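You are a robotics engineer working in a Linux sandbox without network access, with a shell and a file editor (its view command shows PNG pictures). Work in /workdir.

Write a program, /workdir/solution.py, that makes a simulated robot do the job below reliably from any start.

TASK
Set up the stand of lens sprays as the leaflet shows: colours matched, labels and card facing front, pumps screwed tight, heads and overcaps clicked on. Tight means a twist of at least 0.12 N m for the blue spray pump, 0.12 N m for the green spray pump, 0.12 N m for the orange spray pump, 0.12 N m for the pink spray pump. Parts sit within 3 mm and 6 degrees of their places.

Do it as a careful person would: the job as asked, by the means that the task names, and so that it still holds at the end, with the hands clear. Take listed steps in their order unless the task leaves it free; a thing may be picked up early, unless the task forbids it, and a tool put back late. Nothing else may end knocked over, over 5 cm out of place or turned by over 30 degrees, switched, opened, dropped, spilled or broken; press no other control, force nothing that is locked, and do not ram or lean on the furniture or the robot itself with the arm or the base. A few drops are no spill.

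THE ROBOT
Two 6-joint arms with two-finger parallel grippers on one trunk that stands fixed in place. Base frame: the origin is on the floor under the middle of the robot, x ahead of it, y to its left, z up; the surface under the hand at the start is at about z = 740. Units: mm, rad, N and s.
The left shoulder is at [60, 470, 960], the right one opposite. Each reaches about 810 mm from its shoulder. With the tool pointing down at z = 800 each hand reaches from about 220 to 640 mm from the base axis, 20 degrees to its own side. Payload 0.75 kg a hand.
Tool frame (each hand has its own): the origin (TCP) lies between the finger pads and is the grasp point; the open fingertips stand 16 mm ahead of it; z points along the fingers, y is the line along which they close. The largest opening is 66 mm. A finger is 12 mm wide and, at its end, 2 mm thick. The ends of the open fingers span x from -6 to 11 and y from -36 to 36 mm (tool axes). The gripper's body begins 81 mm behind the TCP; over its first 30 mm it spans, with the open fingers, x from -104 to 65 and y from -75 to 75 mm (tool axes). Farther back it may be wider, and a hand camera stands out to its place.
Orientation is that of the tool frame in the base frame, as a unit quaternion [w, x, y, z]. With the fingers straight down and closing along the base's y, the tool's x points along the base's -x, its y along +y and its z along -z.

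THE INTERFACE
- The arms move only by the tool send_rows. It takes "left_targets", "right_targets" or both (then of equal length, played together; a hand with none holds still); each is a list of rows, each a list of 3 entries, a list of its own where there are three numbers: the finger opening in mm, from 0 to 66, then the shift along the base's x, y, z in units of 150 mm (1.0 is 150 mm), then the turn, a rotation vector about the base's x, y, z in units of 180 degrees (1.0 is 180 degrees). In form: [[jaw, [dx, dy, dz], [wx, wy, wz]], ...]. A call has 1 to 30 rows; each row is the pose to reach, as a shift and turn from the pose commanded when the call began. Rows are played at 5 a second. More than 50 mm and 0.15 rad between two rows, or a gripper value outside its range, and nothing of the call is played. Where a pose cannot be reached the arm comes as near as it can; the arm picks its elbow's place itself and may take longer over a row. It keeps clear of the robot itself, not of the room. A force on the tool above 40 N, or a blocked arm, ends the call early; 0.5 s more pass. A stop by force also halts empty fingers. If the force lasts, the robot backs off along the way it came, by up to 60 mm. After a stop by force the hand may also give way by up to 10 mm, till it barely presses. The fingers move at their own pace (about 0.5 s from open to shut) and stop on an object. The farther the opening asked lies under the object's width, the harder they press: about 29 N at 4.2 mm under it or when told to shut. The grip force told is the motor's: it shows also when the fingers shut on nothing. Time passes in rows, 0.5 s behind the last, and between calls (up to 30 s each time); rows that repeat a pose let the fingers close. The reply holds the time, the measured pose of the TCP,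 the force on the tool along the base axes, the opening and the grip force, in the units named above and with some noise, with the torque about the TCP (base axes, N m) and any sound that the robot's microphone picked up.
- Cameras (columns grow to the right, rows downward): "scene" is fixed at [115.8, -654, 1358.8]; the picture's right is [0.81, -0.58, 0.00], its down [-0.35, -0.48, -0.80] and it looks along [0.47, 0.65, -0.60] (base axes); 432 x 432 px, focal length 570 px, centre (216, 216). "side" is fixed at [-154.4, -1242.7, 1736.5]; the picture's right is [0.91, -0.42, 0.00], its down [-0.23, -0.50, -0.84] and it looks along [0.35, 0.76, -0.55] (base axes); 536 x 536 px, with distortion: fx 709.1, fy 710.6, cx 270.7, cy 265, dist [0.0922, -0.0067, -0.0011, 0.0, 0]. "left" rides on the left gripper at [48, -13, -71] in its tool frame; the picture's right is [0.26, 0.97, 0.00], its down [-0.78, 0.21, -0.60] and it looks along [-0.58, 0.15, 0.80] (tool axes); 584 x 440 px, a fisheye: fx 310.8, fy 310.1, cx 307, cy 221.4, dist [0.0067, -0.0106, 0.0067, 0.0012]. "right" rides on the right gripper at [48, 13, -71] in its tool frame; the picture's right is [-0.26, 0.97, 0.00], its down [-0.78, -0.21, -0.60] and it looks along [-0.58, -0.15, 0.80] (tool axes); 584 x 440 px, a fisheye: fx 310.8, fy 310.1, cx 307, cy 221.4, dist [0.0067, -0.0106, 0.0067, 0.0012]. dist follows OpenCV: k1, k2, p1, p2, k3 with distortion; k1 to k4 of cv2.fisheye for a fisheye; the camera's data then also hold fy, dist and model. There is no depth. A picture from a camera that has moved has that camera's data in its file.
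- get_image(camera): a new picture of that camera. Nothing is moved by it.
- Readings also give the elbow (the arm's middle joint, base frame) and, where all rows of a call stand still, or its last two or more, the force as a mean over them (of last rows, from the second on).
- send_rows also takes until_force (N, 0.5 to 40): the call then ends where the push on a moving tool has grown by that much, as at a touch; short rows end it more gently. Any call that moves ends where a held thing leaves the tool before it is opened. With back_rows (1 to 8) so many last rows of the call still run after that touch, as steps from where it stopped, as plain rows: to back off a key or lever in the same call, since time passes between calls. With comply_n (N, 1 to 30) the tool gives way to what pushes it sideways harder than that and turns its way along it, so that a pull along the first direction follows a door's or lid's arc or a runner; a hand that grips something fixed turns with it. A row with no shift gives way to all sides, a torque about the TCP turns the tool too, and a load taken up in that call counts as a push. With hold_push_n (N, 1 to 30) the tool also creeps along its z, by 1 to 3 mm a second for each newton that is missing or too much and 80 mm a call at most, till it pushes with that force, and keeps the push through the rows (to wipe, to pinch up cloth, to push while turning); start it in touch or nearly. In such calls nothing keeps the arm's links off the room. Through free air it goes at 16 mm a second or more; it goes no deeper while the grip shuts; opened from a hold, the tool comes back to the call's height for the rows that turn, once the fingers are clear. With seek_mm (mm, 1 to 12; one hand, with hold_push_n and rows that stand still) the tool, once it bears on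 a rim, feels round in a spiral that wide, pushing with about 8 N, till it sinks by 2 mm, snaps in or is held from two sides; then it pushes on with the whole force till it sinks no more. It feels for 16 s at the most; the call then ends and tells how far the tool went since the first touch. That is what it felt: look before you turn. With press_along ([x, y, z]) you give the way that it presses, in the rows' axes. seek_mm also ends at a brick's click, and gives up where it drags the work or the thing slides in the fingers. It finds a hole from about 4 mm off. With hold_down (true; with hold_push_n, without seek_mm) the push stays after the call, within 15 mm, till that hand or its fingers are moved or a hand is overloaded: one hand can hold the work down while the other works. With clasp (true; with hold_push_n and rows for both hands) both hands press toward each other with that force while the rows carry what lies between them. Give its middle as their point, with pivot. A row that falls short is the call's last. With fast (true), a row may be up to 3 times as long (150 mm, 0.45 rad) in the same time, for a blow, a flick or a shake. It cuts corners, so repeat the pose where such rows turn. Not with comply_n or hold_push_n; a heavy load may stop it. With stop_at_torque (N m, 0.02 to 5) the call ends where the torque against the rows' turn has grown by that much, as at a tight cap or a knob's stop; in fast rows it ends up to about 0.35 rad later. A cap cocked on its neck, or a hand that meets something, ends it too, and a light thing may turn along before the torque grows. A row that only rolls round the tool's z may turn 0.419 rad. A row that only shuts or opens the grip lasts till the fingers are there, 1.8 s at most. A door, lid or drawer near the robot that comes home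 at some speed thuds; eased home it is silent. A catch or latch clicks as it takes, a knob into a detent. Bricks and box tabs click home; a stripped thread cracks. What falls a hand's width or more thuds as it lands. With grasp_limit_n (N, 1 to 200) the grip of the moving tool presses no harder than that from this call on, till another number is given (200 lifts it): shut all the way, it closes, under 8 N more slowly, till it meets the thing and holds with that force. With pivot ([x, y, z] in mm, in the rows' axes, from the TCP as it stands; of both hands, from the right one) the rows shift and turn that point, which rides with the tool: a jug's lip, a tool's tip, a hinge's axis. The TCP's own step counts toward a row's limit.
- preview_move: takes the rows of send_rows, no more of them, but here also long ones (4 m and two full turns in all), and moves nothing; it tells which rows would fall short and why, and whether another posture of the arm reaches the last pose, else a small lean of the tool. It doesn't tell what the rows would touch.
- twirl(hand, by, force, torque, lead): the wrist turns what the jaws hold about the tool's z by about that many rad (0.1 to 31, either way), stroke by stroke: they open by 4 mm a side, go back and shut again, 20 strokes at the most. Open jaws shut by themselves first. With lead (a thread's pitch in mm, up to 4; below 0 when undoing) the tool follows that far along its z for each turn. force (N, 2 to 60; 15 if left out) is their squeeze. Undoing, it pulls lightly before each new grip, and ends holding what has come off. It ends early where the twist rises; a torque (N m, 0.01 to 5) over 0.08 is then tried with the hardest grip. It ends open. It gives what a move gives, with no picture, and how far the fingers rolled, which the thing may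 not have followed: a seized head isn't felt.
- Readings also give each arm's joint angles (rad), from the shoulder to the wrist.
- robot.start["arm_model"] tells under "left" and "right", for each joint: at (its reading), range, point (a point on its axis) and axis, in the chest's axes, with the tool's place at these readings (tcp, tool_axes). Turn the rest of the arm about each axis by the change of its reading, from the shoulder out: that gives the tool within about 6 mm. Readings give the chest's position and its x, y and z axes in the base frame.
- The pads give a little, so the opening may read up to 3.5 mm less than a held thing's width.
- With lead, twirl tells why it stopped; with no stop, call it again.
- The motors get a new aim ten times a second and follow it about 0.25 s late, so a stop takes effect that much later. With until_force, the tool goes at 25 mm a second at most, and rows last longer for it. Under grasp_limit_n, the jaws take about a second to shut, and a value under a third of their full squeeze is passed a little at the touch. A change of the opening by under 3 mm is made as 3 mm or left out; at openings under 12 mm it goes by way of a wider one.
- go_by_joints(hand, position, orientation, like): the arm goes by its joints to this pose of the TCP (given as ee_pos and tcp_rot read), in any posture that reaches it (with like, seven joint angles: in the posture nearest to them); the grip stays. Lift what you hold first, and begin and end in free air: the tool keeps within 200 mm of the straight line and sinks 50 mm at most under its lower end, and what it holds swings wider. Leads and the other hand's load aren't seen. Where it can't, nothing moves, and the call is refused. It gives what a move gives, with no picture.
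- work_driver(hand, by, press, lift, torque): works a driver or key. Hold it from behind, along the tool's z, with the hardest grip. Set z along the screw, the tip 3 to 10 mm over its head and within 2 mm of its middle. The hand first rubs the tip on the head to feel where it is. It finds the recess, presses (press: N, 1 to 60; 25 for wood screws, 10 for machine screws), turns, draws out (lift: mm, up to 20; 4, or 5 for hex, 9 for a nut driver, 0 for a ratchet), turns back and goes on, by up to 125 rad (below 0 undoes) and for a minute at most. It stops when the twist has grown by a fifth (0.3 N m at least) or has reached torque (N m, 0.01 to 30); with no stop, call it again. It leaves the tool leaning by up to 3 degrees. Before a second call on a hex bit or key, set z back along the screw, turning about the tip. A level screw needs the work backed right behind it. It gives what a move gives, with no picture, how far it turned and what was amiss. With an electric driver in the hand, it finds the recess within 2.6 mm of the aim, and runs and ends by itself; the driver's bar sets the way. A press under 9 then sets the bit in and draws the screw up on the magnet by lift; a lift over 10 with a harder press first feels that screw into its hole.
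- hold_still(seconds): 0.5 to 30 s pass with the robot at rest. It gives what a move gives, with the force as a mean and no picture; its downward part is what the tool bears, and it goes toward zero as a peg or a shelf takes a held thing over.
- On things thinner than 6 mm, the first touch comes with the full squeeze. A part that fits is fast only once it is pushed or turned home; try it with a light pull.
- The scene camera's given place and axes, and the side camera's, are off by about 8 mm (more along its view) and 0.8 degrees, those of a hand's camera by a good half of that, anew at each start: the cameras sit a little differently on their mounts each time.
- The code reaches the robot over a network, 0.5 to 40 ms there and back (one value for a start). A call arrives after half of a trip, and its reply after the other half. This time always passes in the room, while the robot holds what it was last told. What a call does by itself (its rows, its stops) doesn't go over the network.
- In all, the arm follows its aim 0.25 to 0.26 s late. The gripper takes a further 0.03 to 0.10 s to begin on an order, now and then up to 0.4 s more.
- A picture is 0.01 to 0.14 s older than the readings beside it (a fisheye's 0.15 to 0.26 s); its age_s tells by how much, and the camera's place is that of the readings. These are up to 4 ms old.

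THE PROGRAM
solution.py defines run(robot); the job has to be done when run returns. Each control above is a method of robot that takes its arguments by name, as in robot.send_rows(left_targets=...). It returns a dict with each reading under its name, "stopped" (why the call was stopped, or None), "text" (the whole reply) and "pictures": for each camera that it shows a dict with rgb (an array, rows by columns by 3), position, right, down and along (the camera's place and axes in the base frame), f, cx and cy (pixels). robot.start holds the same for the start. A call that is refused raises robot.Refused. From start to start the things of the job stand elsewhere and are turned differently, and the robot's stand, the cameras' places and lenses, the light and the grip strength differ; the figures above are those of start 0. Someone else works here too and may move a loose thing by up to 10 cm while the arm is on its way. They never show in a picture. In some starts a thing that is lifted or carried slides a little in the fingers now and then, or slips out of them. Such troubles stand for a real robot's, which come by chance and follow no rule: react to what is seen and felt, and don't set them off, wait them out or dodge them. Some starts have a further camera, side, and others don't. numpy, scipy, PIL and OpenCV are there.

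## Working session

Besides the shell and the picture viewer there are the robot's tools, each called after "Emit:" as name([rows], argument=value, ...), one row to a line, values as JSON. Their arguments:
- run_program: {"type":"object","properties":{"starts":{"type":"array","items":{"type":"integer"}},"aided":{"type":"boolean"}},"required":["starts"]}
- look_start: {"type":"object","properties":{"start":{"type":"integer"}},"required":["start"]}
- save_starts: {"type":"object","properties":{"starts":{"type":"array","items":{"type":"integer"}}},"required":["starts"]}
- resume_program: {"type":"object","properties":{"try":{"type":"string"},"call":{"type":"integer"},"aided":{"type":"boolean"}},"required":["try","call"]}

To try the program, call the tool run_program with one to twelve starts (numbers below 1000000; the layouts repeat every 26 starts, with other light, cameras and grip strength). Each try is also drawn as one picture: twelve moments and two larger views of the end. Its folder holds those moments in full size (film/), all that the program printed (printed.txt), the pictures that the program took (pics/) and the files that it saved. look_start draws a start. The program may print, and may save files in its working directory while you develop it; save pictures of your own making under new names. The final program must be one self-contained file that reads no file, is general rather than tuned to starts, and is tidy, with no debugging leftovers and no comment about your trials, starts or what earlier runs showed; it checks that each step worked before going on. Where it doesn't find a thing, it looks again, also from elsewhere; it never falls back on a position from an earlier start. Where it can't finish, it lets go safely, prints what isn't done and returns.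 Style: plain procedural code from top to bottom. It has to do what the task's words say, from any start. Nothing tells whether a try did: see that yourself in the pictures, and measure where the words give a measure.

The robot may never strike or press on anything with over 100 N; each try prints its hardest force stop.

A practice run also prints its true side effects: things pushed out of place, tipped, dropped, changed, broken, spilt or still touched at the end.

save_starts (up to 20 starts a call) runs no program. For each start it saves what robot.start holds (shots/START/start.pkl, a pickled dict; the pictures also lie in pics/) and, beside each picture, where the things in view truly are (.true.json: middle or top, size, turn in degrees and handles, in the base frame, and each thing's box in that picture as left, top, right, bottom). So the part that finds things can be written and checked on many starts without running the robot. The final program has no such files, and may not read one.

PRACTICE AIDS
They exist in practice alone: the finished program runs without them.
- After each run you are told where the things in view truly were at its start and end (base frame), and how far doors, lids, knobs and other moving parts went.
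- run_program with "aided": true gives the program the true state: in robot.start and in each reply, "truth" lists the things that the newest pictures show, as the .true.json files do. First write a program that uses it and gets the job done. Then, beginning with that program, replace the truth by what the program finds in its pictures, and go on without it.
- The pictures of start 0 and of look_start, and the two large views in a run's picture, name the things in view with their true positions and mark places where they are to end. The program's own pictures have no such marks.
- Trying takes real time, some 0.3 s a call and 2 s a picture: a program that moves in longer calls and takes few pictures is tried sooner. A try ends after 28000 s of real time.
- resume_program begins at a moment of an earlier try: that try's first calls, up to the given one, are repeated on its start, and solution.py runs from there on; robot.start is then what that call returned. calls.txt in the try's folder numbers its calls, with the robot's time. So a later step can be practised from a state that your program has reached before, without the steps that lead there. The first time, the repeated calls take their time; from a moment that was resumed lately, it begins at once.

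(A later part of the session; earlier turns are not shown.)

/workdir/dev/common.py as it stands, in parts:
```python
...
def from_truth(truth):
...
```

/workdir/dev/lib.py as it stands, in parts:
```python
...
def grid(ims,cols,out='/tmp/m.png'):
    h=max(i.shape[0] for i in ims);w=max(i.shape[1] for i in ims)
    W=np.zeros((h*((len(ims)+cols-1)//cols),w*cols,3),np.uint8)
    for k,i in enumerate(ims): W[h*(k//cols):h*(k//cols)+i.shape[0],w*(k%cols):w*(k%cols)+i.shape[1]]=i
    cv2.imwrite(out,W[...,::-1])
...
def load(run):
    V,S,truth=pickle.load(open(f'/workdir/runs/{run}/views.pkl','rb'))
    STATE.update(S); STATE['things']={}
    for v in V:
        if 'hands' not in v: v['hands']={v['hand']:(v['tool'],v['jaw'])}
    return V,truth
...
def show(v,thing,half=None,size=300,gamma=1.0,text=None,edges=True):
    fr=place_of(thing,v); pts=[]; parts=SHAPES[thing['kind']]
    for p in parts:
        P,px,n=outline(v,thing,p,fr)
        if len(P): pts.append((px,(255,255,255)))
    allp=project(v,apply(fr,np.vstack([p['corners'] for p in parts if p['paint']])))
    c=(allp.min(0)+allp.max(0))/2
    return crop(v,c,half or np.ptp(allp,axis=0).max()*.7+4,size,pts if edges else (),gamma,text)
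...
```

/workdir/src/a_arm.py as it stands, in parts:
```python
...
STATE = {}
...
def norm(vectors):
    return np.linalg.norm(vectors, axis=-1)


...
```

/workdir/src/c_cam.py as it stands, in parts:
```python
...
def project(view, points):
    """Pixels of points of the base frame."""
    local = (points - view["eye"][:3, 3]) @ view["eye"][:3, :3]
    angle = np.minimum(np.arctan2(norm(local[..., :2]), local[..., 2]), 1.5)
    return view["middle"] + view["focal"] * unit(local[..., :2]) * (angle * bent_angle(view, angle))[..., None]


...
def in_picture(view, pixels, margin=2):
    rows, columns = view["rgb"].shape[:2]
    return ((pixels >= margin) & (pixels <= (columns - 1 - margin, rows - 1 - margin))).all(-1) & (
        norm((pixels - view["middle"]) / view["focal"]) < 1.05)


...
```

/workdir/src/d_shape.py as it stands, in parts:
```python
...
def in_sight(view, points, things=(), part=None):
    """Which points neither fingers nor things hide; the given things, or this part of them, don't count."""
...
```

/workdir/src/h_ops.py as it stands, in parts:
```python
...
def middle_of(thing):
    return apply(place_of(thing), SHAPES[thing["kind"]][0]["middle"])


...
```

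Emit:
run_program(starts=[0,1,4,6,7,9,11,13,15,18,20,25], aided=true)

```text
start 0: the program ran to its end; ended at 66 s after 49 calls; force stops 0; side effects: none; picture: runs/017_start0/film.png
truly, at the start (base frame, mm): blue atomiser bottle middle [335.0, 100.0, 786.0], turned 75.0 degrees; green atomiser bottle middle [710.0, 153.0, 757.0], turned -60.0 degrees; orange atomiser bottle middle [447.0, 158.0, 786.0], turned -91.0 degrees; pink atomiser bottle middle [473.0, 212.0, 786.0], turned -32.0 degrees; header card middle [640.0, 180.0, 835.0], turned -90.0 degrees; blue spray pump middle [638.0, -115.0, 795.0], turned -90.0 degrees; blue spray head middle [493.0, -235.0, 756.0], turned -90.0 degrees; blue overcap middle [416.0, -180.0, 760.0], turned -122.0 degrees; green spray pump middle [638.0, -235.0, 795.0], turned -90.0 degrees; green spray head middle [553.0, -235.0, 756.0], turned -90.0 degrees; green overcap middle [373.0, -170.0, 762.0], turned -90.0 degrees; orange spray pump middle [638.0, -55.0, 795.0], turned -90.0 degrees; orange spray head middle [504.0, -177.0, 756.0], turned -59.0 degrees; orange overcap middle [433.0, -235.0, 762.0], turned -90.0 degrees; pink spray pump middle [638.0, -175.0, 795.0], turned -90.0 degrees; pink spray head middle [553.0, -170.0, 756.0], turned -90.0 degrees
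truly, at the end (base frame, mm): blue atomiser bottle middle [335.0, 100.0, 786.0], turned 75.0 degrees; green atomiser bottle middle [710.0, 153.0, 757.0], turned -60.0 degrees; orange atomiser bottle middle [447.0, 158.0, 786.0], turned -91.0 degrees; pink atomiser bottle middle [473.0, 212.0, 786.0], turned -32.0 degrees; header card middle [640.0, 180.0, 835.0], turned -90.0 degrees; blue spray pump middle [638.0, -115.0, 795.0], turned -90.0 degrees; blue spray head middle [493.0, -235.0, 756.0], turned -90.0 degrees; blue overcap middle [416.0, -180.0, 760.0], turned -122.0 degrees; green spray pump middle [638.0, -235.0, 795.0], turned -90.0 degrees; green spray head middle [553.0, -235.0, 756.0], turned -90.0 degrees; green overcap middle [373.0, -170.0, 762.0], turned -90.0 degrees; orange spray pump middle [638.0, -55.0, 795.0], turned -90.0 degrees; orange spray head middle [504.0, -177.0, 756.0], turned -59.0 degrees; orange overcap middle [433.0, -235.0, 762.0], turned -90.0 degrees; pink spray pump middle [638.0, -175.0, 795.0], turned -90.0 degrees; pink spray head middle [553.0, -170.0, 756.0], turned -90.0 degrees
left [ 2.63  0.35 -0.49 -6.02 -0.51  1.53] [-2.1  -5.03  5.3 ] [ 0.21 -0.31  0.04 -0.07 -0.13  0.07]
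right [-0.87 -0.36  0.39  1.16  0.91 -2.63] [ 4.97 -0.32 -8.22] [-0.12  0.1  -0.19 -0.03 -0.13 -0.08]
61.3
MARK end 49

start 1: the program ran to its end; ended at 65 s after 49 calls; force stops 0; side effects: none; picture: runs/017_start1/film.png
truly, at the start (base frame, mm): blue atomiser bottle middle [379.0, -32.0, 786.0], turned 36.0 degrees; green atomiser bottle middle [542.0, 234.0, 786.0], turned 116.0 degrees; orange atomiser bottle middle [311.0, 5.0, 786.0], turned -18.0 degrees; pink atomiser bottle middle [642.0, 106.0, 777.0], turned 152.0 degrees; header card middle [590.0, 130.0, 835.0], turned -90.0 degrees; blue spray pump middle [588.0, -165.0, 795.0], turned -90.0 degrees; blue spray head middle [443.0, -285.0, 756.0], turned -90.0 degrees; blue overcap middle [385.0, -235.0, 760.0], turned 149.0 degrees; green spray pump middle [588.0, -285.0, 795.0], turned -90.0 degrees; green spray head middle [486.0, -295.0, 756.0], turned 112.0 degrees; green overcap middle [323.0, -220.0, 762.0], turned -90.0 degrees; orange spray pump middle [588.0, -105.0, 795.0], turned -90.0 degrees; orange spray head middle [443.0, -220.0, 756.0], turned -90.0 degrees; orange overcap middle [383.0, -285.0, 762.0], turned -90.0 degrees; pink spray pump middle [588.0, -225.0, 795.0], turned -90.0 degrees; pink spray head middle [503.0, -220.0, 756.0], turned -90.0 degrees
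truly, at the end (base frame, mm): blue atomiser bottle middle [379.0, -32.0, 786.0], turned 36.0 degrees; green atomiser bottle middle [542.0, 234.0, 786.0], turned 116.0 degrees; orange atomiser bottle middle [311.0, 5.0, 786.0], turned -18.0 degrees; pink atomiser bottle middle [642.0, 106.0, 777.0], turned 152.0 degrees; header card middle [590.0, 130.0, 835.0], turned -90.0 degrees; blue spray pump middle [588.0, -165.0, 795.0], turned -90.0 degrees; blue spray head middle [443.0, -285.0, 756.0], turned -90.0 degrees; blue overcap middle [385.0, -235.0, 760.0], turned 149.0 degrees; green spray pump middle [588.0, -285.0, 795.0], turned -90.0 degrees; green spray head middle [486.0, -295.0, 756.0], turned 112.0 degrees; green overcap middle [323.0, -220.0, 762.0], turned -90.0 degrees; orange spray pump middle [588.0, -105.0, 795.0], turned -90.0 degrees; orange spray head middle [443.0, -220.0, 756.0], turned -90.0 degrees; orange overcap middle [383.0, -285.0, 762.0], turned -90.0 degrees; pink spray pump middle [588.0, -225.0, 795.0], turned -90.0 degrees; pink spray head middle [503.0, -220.0, 756.0], turned -90.0 degrees
left [ 2.65  0.55 -0.46 -4.03 -3.87 -7.92] [-8.33 -1.39  8.65] [ 0.25 -0.2  -0.23  0.18 -0.01  0.11]
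right [-1.3  -0.04  0.22  0.46  1.92 -0.49] [ 2.26  0.11 -1.18] [ 0.15  0.26 -0.32 -0.12 -0.13 -0.09]
60.6
MARK end 49

start 4: the program ran to its end; ended at 66 s after 49 calls; force stops 0; side effects: none; picture: runs/017_start4/film.png
truly, at the start (base frame, mm): blue atomiser bottle middle [288.0, 264.0, 786.0], turned -132.0 degrees; green atomiser bottle middle [310.0, 110.0, 786.0], turned -25.0 degrees; orange atomiser bottle middle [363.0, 18.0, 786.0], turned 39.0 degrees; pink atomiser bottle middle [377.0, 82.0, 786.0], turned 62.0 degrees; header card middle [590.0, 230.0, 835.0], turned -90.0 degrees; blue spray pump middle [588.0, -65.0, 795.0], turned -90.0 degrees; blue spray head middle [443.0, -185.0, 756.0], turned -90.0 degrees; blue overcap middle [383.0, -120.0, 762.0], turned -90.0 degrees; green spray pump middle [588.0, -185.0, 795.0], turned -90.0 degrees; green spray head middle [503.0, -185.0, 756.0], turned -90.0 degrees; green overcap middle [323.0, -120.0, 762.0], turned -90.0 degrees; orange spray pump middle [588.0, -5.0, 795.0], turned -90.0 degrees; orange spray head middle [443.0, -120.0, 756.0], turned -90.0 degrees; orange overcap middle [380.0, -202.0, 760.0], turned -152.0 degrees; pink spray pump middle [588.0, -125.0, 795.0], turned -90.0 degrees; pink spray head middle [503.0, -120.0, 756.0], turned -90.0 degrees
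truly, at the end (base frame, mm): blue atomiser bottle middle [288.0, 264.0, 786.0], turned -132.0 degrees; green atomiser bottle middle [310.0, 110.0, 786.0], turned -25.0 degrees; orange atomiser bottle middle [363.0, 18.0, 786.0], turned 39.0 degrees; pink atomiser bottle middle [377.0, 82.0, 786.0], turned 62.0 degrees; header card middle [590.0, 230.0, 835.0], turned -90.0 degrees; blue spray pump middle [588.0, -65.0, 795.0], turned -90.0 degrees; blue spray head middle [443.0, -185.0, 756.0], turned -90.0 degrees; blue overcap middle [383.0, -120.0, 762.0], turned -90.0 degrees; green spray pump middle [588.0, -185.0, 795.0], turned -90.0 degrees; green spray head middle [503.0, -185.0, 756.0], turned -90.0 degrees; green overcap middle [323.0, -120.0, 762.0], turned -90.0 degrees; orange spray pump middle [588.0, -5.0, 795.0], turned -90.0 degrees; orange spray head middle [443.0, -120.0, 756.0], turned -90.0 degrees; orange overcap middle [380.0, -202.0, 760.0], turned -152.0 degrees; pink spray pump middle [588.0, -125.0, 795.0], turned -90.0 degrees; pink spray head middle [503.0, -120.0, 756.0], turned -90.0 degrees
left [ 0.95  0.28 -0.2  -1.53  1.15 -1.29] [-3.71  2.85  4.69] [ 0.15 -0.16 -0.23  0.12 -0.1   0.06]
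right [-1.53  0.14  0.1   3.14  3.42 -0.5 ] [0.29 1.09 4.03] [ 0.15 -0.02 -0.14 -0.07 -0.04  0.02]
61.0
MARK end 49

start 6: the program ran to its end; ended at 67 s after 49 calls; force stops 0; side effects: none; picture: runs/017_start6/film.png
truly, at the start (base frame, mm): blue atomiser bottle middle [420.0, -92.0, 786.0], turned -8.0 degrees; green atomiser bottle middle [473.0, -8.0, 786.0], turned -103.0 degrees; orange atomiser bottle middle [606.0, 230.0, 786.0], turned 61.0 degrees; pink atomiser bottle middle [511.0, 246.0, 786.0], turned -59.0 degrees; header card middle [690.0, 130.0, 835.0], turned -90.0 degrees; blue spray pump middle [688.0, -165.0, 795.0], turned -90.0 degrees; blue spray head middle [549.0, -298.0, 756.0], turned 155.0 degrees; blue overcap middle [481.0, -237.0, 760.0], turned -4.0 degrees; green spray pump middle [688.0, -285.0, 795.0], turned -90.0 degrees; green spray head middle [603.0, -285.0, 756.0], turned -90.0 degrees; green overcap middle [435.0, -232.0, 760.0], turned -156.0 degrees; orange spray pump middle [688.0, -105.0, 795.0], turned -90.0 degrees; orange spray head middle [543.0, -220.0, 756.0], turned -90.0 degrees; orange overcap middle [483.0, -285.0, 762.0], turned -90.0 degrees; pink spray pump middle [688.0, -225.0, 795.0], turned -90.0 degrees; pink spray head middle [603.0, -220.0, 756.0], turned -90.0 degrees
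truly, at the end (base frame, mm): blue atomiser bottle middle [420.0, -92.0, 786.0], turned -8.0 degrees; green atomiser bottle middle [473.0, -8.0, 786.0], turned -103.0 degrees; orange atomiser bottle middle [606.0, 230.0, 786.0], turned 61.0 degrees; pink atomiser bottle middle [511.0, 246.0, 786.0], turned -59.0 degrees; header card middle [690.0, 130.0, 835.0], turned -90.0 degrees; blue spray pump middle [688.0, -165.0, 795.0], turned -90.0 degrees; blue spray head middle [549.0, -298.0, 756.0], turned 155.0 degrees; blue overcap middle [481.0, -237.0, 760.0], turned -4.0 degrees; green spray pump middle [688.0, -285.0, 795.0], turned -90.0 degrees; green spray head middle [603.0, -285.0, 756.0], turned -90.0 degrees; green overcap middle [435.0, -232.0, 760.0], turned -156.0 degrees; orange spray pump middle [688.0, -105.0, 795.0], turned -90.0 degrees; orange spray head middle [543.0, -220.0, 756.0], turned -90.0 degrees; orange overcap middle [483.0, -285.0, 762.0], turned -90.0 degrees; pink spray pump middle [688.0, -225.0, 795.0], turned -90.0 degrees; pink spray head middle [603.0, -220.0, 756.0], turned -90.0 degrees
left [ 0.13 -0.49 -0.61  2.04 -1.38 -0.46] [-6.56 -1.16 -7.63] [ 0.11 -0.14 -0.09  0.07 -0.02  0.04]
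right [-1.64 -0.51  0.1   1.76  1.45 -1.7 ] [ 8.19  3.13 -6.73] [ 0.28 -0.04 -0.4   0.08 -0.41  0.04]
62.4
MARK end 49

start 7: the program ran to its end; ended at 65 s after 49 calls; force stops 0; side effects: none; picture: runs/017_start7/film.png
truly, at the start (base frame, mm): blue atomiser bottle middle [389.0, -44.0, 786.0], turned 58.0 degrees; green atomiser bottle middle [707.0, 187.0, 777.0], turned 95.0 degrees; orange atomiser bottle middle [330.0, 87.0, 786.0], turned 115.0 degrees; pink atomiser bottle middle [420.0, 28.0, 786.0], turned 162.0 degrees; header card middle [640.0, 180.0, 835.0], turned -90.0 degrees; blue spray pump middle [638.0, -115.0, 795.0], turned -90.0 degrees; blue spray head middle [493.0, -235.0, 756.0], turned -90.0 degrees; blue overcap middle [433.0, -170.0, 762.0], turned -90.0 degrees; green spray pump middle [638.0, -235.0, 795.0], turned -90.0 degrees; green spray head middle [553.0, -235.0, 756.0], turned -90.0 degrees; green overcap middle [373.0, -170.0, 762.0], turned -90.0 degrees; orange spray pump middle [638.0, -55.0, 795.0], turned -90.0 degrees; orange spray head middle [493.0, -170.0, 756.0], turned -90.0 degrees; orange overcap middle [439.0, -248.0, 760.0], turned -171.0 degrees; pink spray pump middle [638.0, -175.0, 795.0], turned -90.0 degrees; pink spray head middle [553.0, -170.0, 756.0], turned -90.0 degrees
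truly, at the end (base frame, mm): blue atomiser bottle middle [389.0, -44.0, 786.0], turned 58.0 degrees; green atomiser bottle middle [707.0, 187.0, 777.0], turned 95.0 degrees; orange atomiser bottle middle [330.0, 87.0, 786.0], turned 115.0 degrees; pink atomiser bottle middle [420.0, 28.0, 786.0], turned 162.0 degrees; header card middle [640.0, 180.0, 835.0], turned -90.0 degrees; blue spray pump middle [638.0, -115.0, 795.0], turned -90.0 degrees; blue spray head middle [493.0, -235.0, 756.0], turned -90.0 degrees; blue overcap middle [433.0, -170.0, 762.0], turned -90.0 degrees; green spray pump middle [638.0, -235.0, 795.0], turned -90.0 degrees; green spray head middle [553.0, -235.0, 756.0], turned -90.0 degrees; green overcap middle [373.0, -170.0, 762.0], turned -90.0 degrees; orange spray pump middle [638.0, -55.0, 795.0], turned -90.0 degrees; orange spray head middle [493.0, -170.0, 756.0], turned -90.0 degrees; orange overcap middle [439.0, -248.0, 760.0], turned -171.0 degrees; pink spray pump middle [638.0, -175.0, 795.0], turned -90.0 degrees; pink spray head middle [553.0, -170.0, 756.0], turned -90.0 degrees
left [ 1.13  0.32 -0.54 -3.5  -0.39 -2.66] [-5.15  0.62  5.87] [ 0.58 -0.29 -0.32  0.05  0.05  0.07]
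right [ 0.57 -0.   -0.37 -1.26 -0.71  3.04] [-3.92  1.2   7.61] [ 0.02  0.25 -0.2   0.21  0.07 -0.06]
60.9
MARK end 49

start 9: the program ran to its end; ended at 64 s after 49 calls; force stops 0; side effects: none; picture: runs/017_start9/film.png
truly, at the start (base frame, mm): blue atomiser bottle middle [306.0, 208.0, 786.0], turned 49.0 degrees; green atomiser bottle middle [391.0, 139.0, 786.0], turned -100.0 degrees; orange atomiser bottle middle [371.0, 7.0, 786.0], turned -70.0 degrees; pink atomiser bottle middle [316.0, 298.0, 786.0], turned 157.0 degrees; header card middle [590.0, 180.0, 835.0], turned -90.0 degrees; blue spray pump middle [588.0, -115.0, 795.0], turned -90.0 degrees; blue spray head middle [429.0, -244.0, 756.0], turned 168.0 degrees; blue overcap middle [383.0, -170.0, 762.0], turned -90.0 degrees; green spray pump middle [588.0, -235.0, 795.0], turned -90.0 degrees; green spray head middle [503.0, -235.0, 756.0], turned -90.0 degrees; green overcap middle [323.0, -189.0, 760.0], turned 2.0 degrees; orange spray pump middle [588.0, -55.0, 795.0], turned -90.0 degrees; orange spray head middle [443.0, -170.0, 756.0], turned -90.0 degrees; orange overcap middle [366.0, -246.0, 760.0], turned -120.0 degrees; pink spray pump middle [588.0, -175.0, 795.0], turned -90.0 degrees; pink spray head middle [503.0, -170.0, 756.0], turned -90.0 degrees
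truly, at the end (base frame, mm): blue atomiser bottle middle [306.0, 208.0, 786.0], turned 49.0 degrees; green atomiser bottle middle [391.0, 139.0, 786.0], turned -100.0 degrees; orange atomiser bottle middle [371.0, 7.0, 786.0], turned -70.0 degrees; pink atomiser bottle middle [316.0, 298.0, 786.0], turned 157.0 degrees; header card middle [590.0, 180.0, 835.0], turned -90.0 degrees; blue spray pump middle [588.0, -115.0, 795.0], turned -90.0 degrees; blue spray head middle [429.0, -244.0, 756.0], turned 168.0 degrees; blue overcap middle [383.0, -170.0, 762.0], turned -90.0 degrees; green spray pump middle [588.0, -235.0, 795.0], turned -90.0 degrees; green spray head middle [503.0, -235.0, 756.0], turned -90.0 degrees; green overcap middle [323.0, -189.0, 760.0], turned 2.0 degrees; orange spray pump middle [588.0, -55.0, 795.0], turned -90.0 degrees; orange spray head middle [443.0, -170.0, 756.0], turned -90.0 degrees; orange overcap middle [366.0, -246.0, 760.0], turned -120.0 degrees; pink spray pump middle [588.0, -175.0, 795.0], turned -90.0 degrees; pink spray head middle [503.0, -170.0, 756.0], turned -90.0 degrees
left [ 0.5   0.16  0.4  -4.07  2.39 -1.47] [-1.83  4.26 -1.74] [ 0.41 -0.08 -0.43  0.08 -0.15  0.01]
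right [ 2.06  0.09 -0.08 -2.62 -1.16 -3.58] [-2.88  2.29  4.21] [ 0.11  0.22 -0.2  -0.04  0.01 -0.1 ]
60.5
MARK end 49

start 11: the program ran to its end; ended at 66 s after 49 calls; force stops 0; side effects: none; picture: runs/017_start11/film.png
truly, at the start (base frame, mm): blue atomiser bottle middle [294.0, 121.0, 786.0], turned -160.0 degrees; green atomiser bottle middle [461.0, 290.0, 786.0], turned -91.0 degrees; orange atomiser bottle middle [388.0, 23.0, 786.0], turned 94.0 degrees; pink atomiser bottle middle [683.0, 174.0, 777.0], turned 164.0 degrees; header card middle [590.0, 230.0, 835.0], turned -90.0 degrees; blue spray pump middle [588.0, -65.0, 795.0], turned -90.0 degrees; blue spray head middle [443.0, -185.0, 756.0], turned -90.0 degrees; blue overcap middle [383.0, -120.0, 762.0], turned -90.0 degrees; green spray pump middle [588.0, -185.0, 795.0], turned -90.0 degrees; green spray head middle [503.0, -185.0, 756.0], turned -90.0 degrees; green overcap middle [323.0, -120.0, 762.0], turned -90.0 degrees; orange spray pump middle [588.0, -5.0, 795.0], turned -90.0 degrees; orange spray head middle [443.0, -120.0, 756.0], turned -90.0 degrees; orange overcap middle [383.0, -185.0, 762.0], turned -90.0 degrees; pink spray pump middle [588.0, -125.0, 795.0], turned -90.0 degrees; pink spray head middle [503.0, -120.0, 756.0], turned -90.0 degrees
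truly, at the end (base frame, mm): blue atomiser bottle middle [294.0, 121.0, 786.0], turned -160.0 degrees; green atomiser bottle middle [461.0, 290.0, 786.0], turned -91.0 degrees; orange atomiser bottle middle [388.0, 23.0, 786.0], turned 94.0 degrees; pink atomiser bottle middle [683.0, 174.0, 777.0], turned 164.0 degrees; header card middle [590.0, 230.0, 835.0], turned -90.0 degrees; blue spray pump middle [588.0, -65.0, 795.0], turned -90.0 degrees; blue spray head middle [443.0, -185.0, 756.0], turned -90.0 degrees; blue overcap middle [383.0, -120.0, 762.0], turned -90.0 degrees; green spray pump middle [588.0, -185.0, 795.0], turned -90.0 degrees; green spray head middle [503.0, -185.0, 756.0], turned -90.0 degrees; green overcap middle [323.0, -120.0, 762.0], turned -90.0 degrees; orange spray pump middle [588.0, -5.0, 795.0], turned -90.0 degrees; orange spray head middle [443.0, -120.0, 756.0], turned -90.0 degrees; orange overcap middle [383.0, -185.0, 762.0], turned -90.0 degrees; pink spray pump middle [588.0, -125.0, 795.0], turned -90.0 degrees; pink spray head middle [503.0, -120.0, 756.0], turned -90.0 degrees
left [-0.48  0.15  0.27 -1.02  0.05 -0.38] [ 1.58 -0.38 -0.96] [ 0.17 -0.   -0.29  0.05 -0.11 -0.01]
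right [ 0.84  0.44 -0.37  0.23 -3.03 -1.9 ] [-4.81  0.18  9.27] [ 0.13 -0.01 -0.17  0.04  0.03 -0.  ]
61.2
MARK end 49

start 13: the program ran to its end; ended at 66 s after 49 calls; force stops 0; side effects: none; picture: runs/017_start13/film.png
truly, at the start (base frame, mm): blue atomiser bottle middle [299.0, 286.0, 786.0], turned -143.0 degrees; green atomiser bottle middle [392.0, 344.0, 786.0], turned 158.0 degrees; orange atomiser bottle middle [436.0, 279.0, 786.0], turned -8.0 degrees; pink atomiser bottle middle [390.0, 109.0, 786.0], turned 9.0 degrees; header card middle [590.0, 230.0, 835.0], turned -90.0 degrees; blue spray pump middle [588.0, -65.0, 795.0], turned -90.0 degrees; blue spray head middle [443.0, -185.0, 756.0], turned -90.0 degrees; blue overcap middle [374.0, -103.0, 760.0], turned 51.0 degrees; green spray pump middle [588.0, -185.0, 795.0], turned -90.0 degrees; green spray head middle [503.0, -185.0, 756.0], turned -90.0 degrees; green overcap middle [323.0, -120.0, 762.0], turned -90.0 degrees; orange spray pump middle [588.0, -5.0, 795.0], turned -90.0 degrees; orange spray head middle [443.0, -120.0, 756.0], turned -90.0 degrees; orange overcap middle [371.0, -199.0, 760.0], turned 80.0 degrees; pink spray pump middle [588.0, -125.0, 795.0], turned -90.0 degrees; pink spray head middle [503.0, -120.0, 756.0], turned -90.0 degrees
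truly, at the end (base frame, mm): blue atomiser bottle middle [299.0, 286.0, 786.0], turned -143.0 degrees; green atomiser bottle middle [392.0, 344.0, 786.0], turned 158.0 degrees; orange atomiser bottle middle [436.0, 279.0, 786.0], turned -8.0 degrees; pink atomiser bottle middle [390.0, 109.0, 786.0], turned 9.0 degrees; header card middle [590.0, 230.0, 835.0], turned -90.0 degrees; blue spray pump middle [588.0, -65.0, 795.0], turned -90.0 degrees; blue spray head middle [443.0, -185.0, 756.0], turned -90.0 degrees; blue overcap middle [374.0, -103.0, 760.0], turned 51.0 degrees; green spray pump middle [588.0, -185.0, 795.0], turned -90.0 degrees; green spray head middle [503.0, -185.0, 756.0], turned -90.0 degrees; green overcap middle [323.0, -120.0, 762.0], turned -90.0 degrees; orange spray pump middle [588.0, -5.0, 795.0], turned -90.0 degrees; orange spray head middle [443.0, -120.0, 756.0], turned -90.0 degrees; orange overcap middle [371.0, -199.0, 760.0], turned 80.0 degrees; pink spray pump middle [588.0, -125.0, 795.0], turned -90.0 degrees; pink spray head middle [503.0, -120.0, 756.0], turned -90.0 degrees
left [ 0.14 -0.05 -0.32  0.32 -1.41 -1.26] [-1.68 -0.14 -3.48] [-0.01 -0.13 -0.1   0.08  0.2   0.06]
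right [-0.05 -0.18  0.22 -0.76 -0.46  1.26] [-5.85  1.98 -0.54] [ 0.15  0.38 -0.28  0.17  0.07 -0.1 ]
60.9
MARK end 49

start 15: the program ran to its end; ended at 64 s after 49 calls; force stops 0; side effects: none; picture: runs/017_start15/film.png
truly, at the start (base frame, mm): blue atomiser bottle middle [468.0, 144.0, 786.0], turned -173.0 degrees; green atomiser bottle middle [489.0, -92.0, 786.0], turned -110.0 degrees; orange atomiser bottle middle [387.0, -52.0, 786.0], turned -94.0 degrees; pink atomiser bottle middle [481.0, -20.0, 786.0], turned 65.0 degrees; header card middle [690.0, 80.0, 835.0], turned -90.0 degrees; blue spray pump middle [688.0, -215.0, 795.0], turned -90.0 degrees; blue spray head middle [542.0, -353.0, 756.0], turned 20.0 degrees; blue overcap middle [469.0, -270.0, 760.0], turned -161.0 degrees; green spray pump middle [688.0, -335.0, 795.0], turned -90.0 degrees; green spray head middle [587.0, -347.0, 756.0], turned 170.0 degrees; green overcap middle [407.0, -271.0, 760.0], turned -55.0 degrees; orange spray pump middle [688.0, -155.0, 795.0], turned -90.0 degrees; orange spray head middle [543.0, -270.0, 756.0], turned -90.0 degrees; orange overcap middle [483.0, -335.0, 762.0], turned -90.0 degrees; pink spray pump middle [688.0, -275.0, 795.0], turned -90.0 degrees; pink spray head middle [584.0, -263.0, 756.0], turned -4.0 degrees
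truly, at the end (base frame, mm): blue atomiser bottle middle [468.0, 144.0, 786.0], turned -173.0 degrees; green atomiser bottle middle [489.0, -92.0, 786.0], turned -110.0 degrees; orange atomiser bottle middle [387.0, -52.0, 786.0], turned -94.0 degrees; pink atomiser bottle middle [481.0, -20.0, 786.0], turned 65.0 degrees; header card middle [690.0, 80.0, 835.0], turned -90.0 degrees; blue spray pump middle [688.0, -215.0, 795.0], turned -90.0 degrees; blue spray head middle [542.0, -353.0, 756.0], turned 20.0 degrees; blue overcap middle [469.0, -270.0, 760.0], turned -161.0 degrees; green spray pump middle [688.0, -335.0, 795.0], turned -90.0 degrees; green spray head middle [587.0, -347.0, 756.0], turned 170.0 degrees; green overcap middle [407.0, -271.0, 760.0], turned -55.0 degrees; orange spray pump middle [688.0, -155.0, 795.0], turned -90.0 degrees; orange spray head middle [543.0, -270.0, 756.0], turned -90.0 degrees; orange overcap middle [483.0, -335.0, 762.0], turned -90.0 degrees; pink spray pump middle [688.0, -275.0, 795.0], turned -90.0 degrees; pink spray head middle [584.0, -263.0, 756.0], turned -4.0 degrees
left [-0.7  -0.09  0.38  2.87 -2.09 -3.35] [ 1.88 -1.13 -9.02] [ 0.03 -0.04 -0.04  0.03 -0.11  0.05]
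right [-0.81  0.07  0.4   1.38 -0.91  1.17] [ 0.98 -6.96  5.52] [ 0.05  0.18 -0.22 -0.08 -0.15 -0.06]
60.1
MARK end 49

start 18: the program ran to its end; ended at 66 s after 49 calls; force stops 0; side effects: none; picture: runs/017_start18/film.png
truly, at the start (base frame, mm): blue atomiser bottle middle [434.0, -45.0, 786.0], turned 15.0 degrees; green atomiser bottle middle [719.0, 165.0, 757.0], turned 8.0 degrees; orange atomiser bottle middle [426.0, -129.0, 786.0], turned -88.0 degrees; pink atomiser bottle middle [355.0, 136.0, 786.0], turned -148.0 degrees; header card middle [640.0, 130.0, 835.0], turned -90.0 degrees; blue spray pump middle [638.0, -165.0, 795.0], turned -90.0 degrees; blue spray head middle [493.0, -285.0, 756.0], turned -90.0 degrees; blue overcap middle [444.0, -216.0, 760.0], turned 139.0 degrees; green spray pump middle [638.0, -285.0, 795.0], turned -90.0 degrees; green spray head middle [553.0, -285.0, 756.0], turned -90.0 degrees; green overcap middle [373.0, -220.0, 762.0], turned -90.0 degrees; orange spray pump middle [638.0, -105.0, 795.0], turned -90.0 degrees; orange spray head middle [493.0, -220.0, 756.0], turned -90.0 degrees; orange overcap middle [433.0, -285.0, 762.0], turned -90.0 degrees; pink spray pump middle [638.0, -225.0, 795.0], turned -90.0 degrees; pink spray head middle [573.0, -219.0, 756.0], turned -126.0 degrees
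truly, at the end (base frame, mm): blue atomiser bottle middle [434.0, -45.0, 786.0], turned 15.0 degrees; green atomiser bottle middle [719.0, 165.0, 757.0], turned 8.0 degrees; orange atomiser bottle middle [426.0, -129.0, 786.0], turned -88.0 degrees; pink atomiser bottle middle [355.0, 136.0, 786.0], turned -148.0 degrees; header card middle [640.0, 130.0, 835.0], turned -90.0 degrees; blue spray pump middle [638.0, -165.0, 795.0], turned -90.0 degrees; blue spray head middle [493.0, -285.0, 756.0], turned -90.0 degrees; blue overcap middle [444.0, -216.0, 760.0], turned 139.0 degrees; green spray pump middle [638.0, -285.0, 795.0], turned -90.0 degrees; green spray head middle [553.0, -285.0, 756.0], turned -90.0 degrees; green overcap middle [373.0, -220.0, 762.0], turned -90.0 degrees; orange spray pump middle [638.0, -105.0, 795.0], turned -90.0 degrees; orange spray head middle [493.0, -220.0, 756.0], turned -90.0 degrees; orange overcap middle [433.0, -285.0, 762.0], turned -90.0 degrees; pink spray pump middle [638.0, -225.0, 795.0], turned -90.0 degrees; pink spray head middle [573.0, -219.0, 756.0], turned -126.0 degrees
left [ 0.31  0.22 -0.67  0.65 -0.68  2.3 ] [ 4.76 -3.11  3.54] [ 0.12 -0.1  -0.11  0.04 -0.09  0.  ]
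right [-0.02 -0.09  0.4  -1.53 -0.17  2.41] [ 0.84 -3.26 -1.57] [ 0.34  0.28 -0.42 -0.06 -0.24 -0.06]
61.8
MARK end 49

start 20: the program ran to its end; ended at 66 s after 49 calls; force stops 0; side effects: none; picture: runs/017_start20/film.png
truly, at the start (base frame, mm): blue atomiser bottle middle [432.0, 167.0, 786.0], turned 65.0 degrees; green atomiser bottle middle [727.0, 229.0, 777.0], turned -177.0 degrees; orange atomiser bottle middle [416.0, 302.0, 786.0], turned -84.0 degrees; pink atomiser bottle middle [443.0, 358.0, 786.0], turned -29.0 degrees; header card middle [640.0, 230.0, 835.0], turned -90.0 degrees; blue spray pump middle [638.0, -65.0, 795.0], turned -90.0 degrees; blue spray head middle [493.0, -185.0, 756.0], turned -90.0 degrees; blue overcap middle [433.0, -120.0, 762.0], turned -90.0 degrees; green spray pump middle [638.0, -185.0, 795.0], turned -90.0 degrees; green spray head middle [553.0, -185.0, 756.0], turned -90.0 degrees; green overcap middle [373.0, -120.0, 762.0], turned -90.0 degrees; orange spray pump middle [638.0, -5.0, 795.0], turned -90.0 degrees; orange spray head middle [493.0, -120.0, 756.0], turned -90.0 degrees; orange overcap middle [423.0, -175.0, 760.0], turned 163.0 degrees; pink spray pump middle [638.0, -125.0, 795.0], turned -90.0 degrees; pink spray head middle [536.0, -100.0, 756.0], turned -158.0 degrees
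truly, at the end (base frame, mm): blue atomiser bottle middle [432.0, 167.0, 786.0], turned 65.0 degrees; green atomiser bottle middle [727.0, 229.0, 777.0], turned -177.0 degrees; orange atomiser bottle middle [416.0, 302.0, 786.0], turned -84.0 degrees; pink atomiser bottle middle [443.0, 358.0, 786.0], turned -29.0 degrees; header card middle [640.0, 230.0, 835.0], turned -90.0 degrees; blue spray pump middle [638.0, -65.0, 795.0], turned -90.0 degrees; blue spray head middle [493.0, -185.0, 756.0], turned -90.0 degrees; blue overcap middle [433.0, -120.0, 762.0], turned -90.0 degrees; green spray pump middle [638.0, -185.0, 795.0], turned -90.0 degrees; green spray head middle [553.0, -185.0, 756.0], turned -90.0 degrees; green overcap middle [373.0, -120.0, 762.0], turned -90.0 degrees; orange spray pump middle [638.0, -5.0, 795.0], turned -90.0 degrees; orange spray head middle [493.0, -120.0, 756.0], turned -90.0 degrees; orange overcap middle [423.0, -175.0, 760.0], turned 163.0 degrees; pink spray pump middle [638.0, -125.0, 795.0], turned -90.0 degrees; pink spray head middle [536.0, -100.0, 756.0], turned -158.0 degrees
left [ 0.56 -0.26  0.18 -1.63 -1.92  0.25] [ 6.9   1.23 -3.09] [ 0.16 -0.16 -0.23 -0.12 -0.13  0.05]
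right [-1.07 -0.1  -0.38  3.16 -0.9  -1.36] [-1.57  1.21  0.44] [-0.04  0.07 -0.17 -0.08 -0.07 -0.05]
61.5
MARK end 49

start 25: the program ran to its end; ended at 66 s after 49 calls; force stops 0; side effects: none; picture: runs/017_start25/film.png
truly, at the start (base frame, mm): blue atomiser bottle middle [448.0, 90.0, 786.0], turned 87.0 degrees; green atomiser bottle middle [594.0, 126.0, 786.0], turned -48.0 degrees; orange atomiser bottle middle [332.0, 61.0, 786.0], turned -154.0 degrees; pink atomiser bottle middle [437.0, 203.0, 786.0], turned -79.0 degrees; header card middle [640.0, 80.0, 835.0], turned -90.0 degrees; blue spray pump middle [638.0, -215.0, 795.0], turned -90.0 degrees; blue spray head middle [493.0, -335.0, 756.0], turned -90.0 degrees; blue overcap middle [433.0, -270.0, 762.0], turned -90.0 degrees; green spray pump middle [638.0, -335.0, 795.0], turned -90.0 degrees; green spray head middle [553.0, -335.0, 756.0], turned -90.0 degrees; green overcap middle [373.0, -270.0, 762.0], turned -90.0 degrees; orange spray pump middle [638.0, -155.0, 795.0], turned -90.0 degrees; orange spray head middle [473.0, -285.0, 756.0], turned -78.0 degrees; orange overcap middle [429.0, -326.0, 760.0], turned -65.0 degrees; pink spray pump middle [638.0, -275.0, 795.0], turned -90.0 degrees; pink spray head middle [553.0, -270.0, 756.0], turned -90.0 degrees
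truly, at the end (base frame, mm): blue atomiser bottle middle [448.0, 90.0, 786.0], turned 87.0 degrees; green atomiser bottle middle [594.0, 126.0, 786.0], turned -48.0 degrees; orange atomiser bottle middle [332.0, 61.0, 786.0], turned -154.0 degrees; pink atomiser bottle middle [437.0, 203.0, 786.0], turned -79.0 degrees; header card middle [640.0, 80.0, 835.0], turned -90.0 degrees; blue spray pump middle [638.0, -215.0, 795.0], turned -90.0 degrees; blue spray head middle [493.0, -335.0, 756.0], turned -90.0 degrees; blue overcap middle [433.0, -270.0, 762.0], turned -90.0 degrees; green spray pump middle [638.0, -335.0, 795.0], turned -90.0 degrees; green spray head middle [553.0, -335.0, 756.0], turned -90.0 degrees; green overcap middle [373.0, -270.0, 762.0], turned -90.0 degrees; orange spray pump middle [638.0, -155.0, 795.0], turned -90.0 degrees; orange spray head middle [473.0, -285.0, 756.0], turned -78.0 degrees; orange overcap middle [429.0, -326.0, 760.0], turned -65.0 degrees; pink spray pump middle [638.0, -275.0, 795.0], turned -90.0 degrees; pink spray head middle [553.0, -270.0, 756.0], turned -90.0 degrees
left [-1.23 -0.18 -0.25  4.31  0.86  0.58] [ 2.78 -2.77 -2.01] [ 0.2  -0.11 -0.22  0.03 -0.19  0.02]
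right [-0.69  0.01  0.16  0.78  0.54  1.71] [ 2.85  2.82 -8.54] [ 0.28  0.14 -0.29 -0.03 -0.11 -0.  ]
61.3
MARK end 49
```

```bash
cd /workdir && cat > /tmp/v.py <<'EOF'
exec(open('/workdir/dev/lib.py').read())
V,tr=load(sys.argv[1])
grid([cv2.resize(v['rgb'],None,fx=.66,fy=.66,interpolation=cv2.INTER_AREA) for v in V[:22]],5)
EOF
python3 /tmp/v.py 017_start15
```

```text
(no output)
```

View /tmp/m.png

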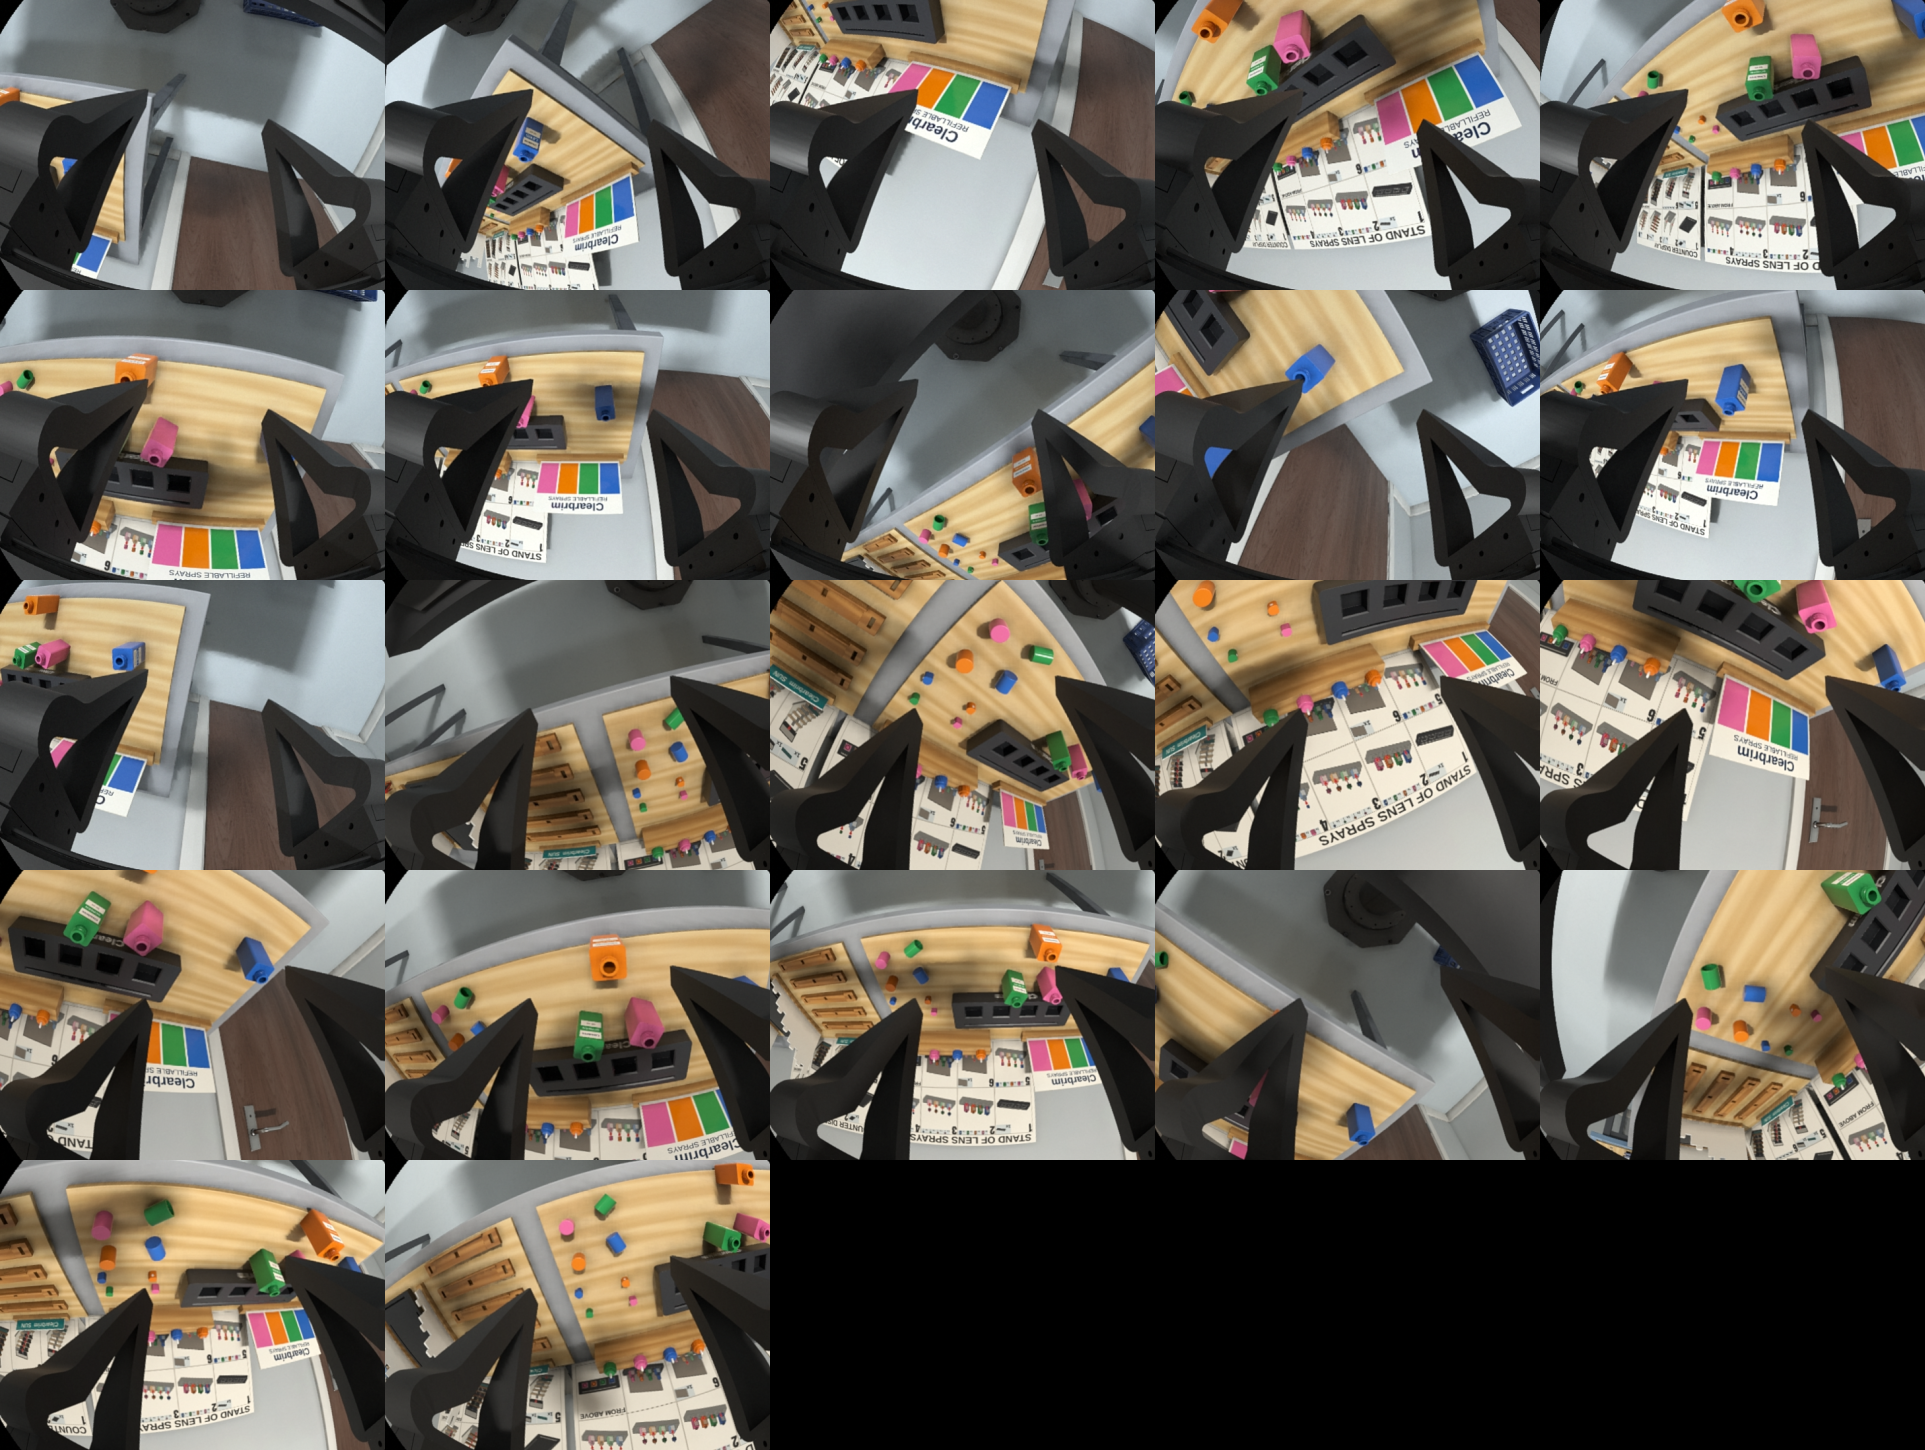

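```bash
cd /workdir && cat > /tmp/v.py <<'EOF'
exec(open('/workdir/dev/lib.py').read())
ims=[]
for run,keys in (('017_start15',[('bottle','orange'),('bottle','pink'),('head','blue'),('head','green'),('head','orange'),('cap','green'),('cap','blue')]),('017_start13',[('cap','orange'),('head','pink')])):
    V,tr=load(run); th=STATE['things']=from_truth(tr)
    for k in keys:
        t=th[k]; m=middle_of(t)
        vs=[v for v in V[:22] if in_picture(v,project(v,m),15) and in_sight(v,m[None],[t]).all()]
        vs.sort(key=lambda v:norm(v['eye'][:3,3]-m)); row=[show(v,t,size=150,edges=False,text=int(norm(v['eye'][:3,3]-m))) for v in vs[:9]]
        ims+=row+[np.zeros((150,150,3),np.uint8)]*(9-len(row))
grid(ims,9)
EOF
python3 /tmp/v.py
```

```text
(no output)
```

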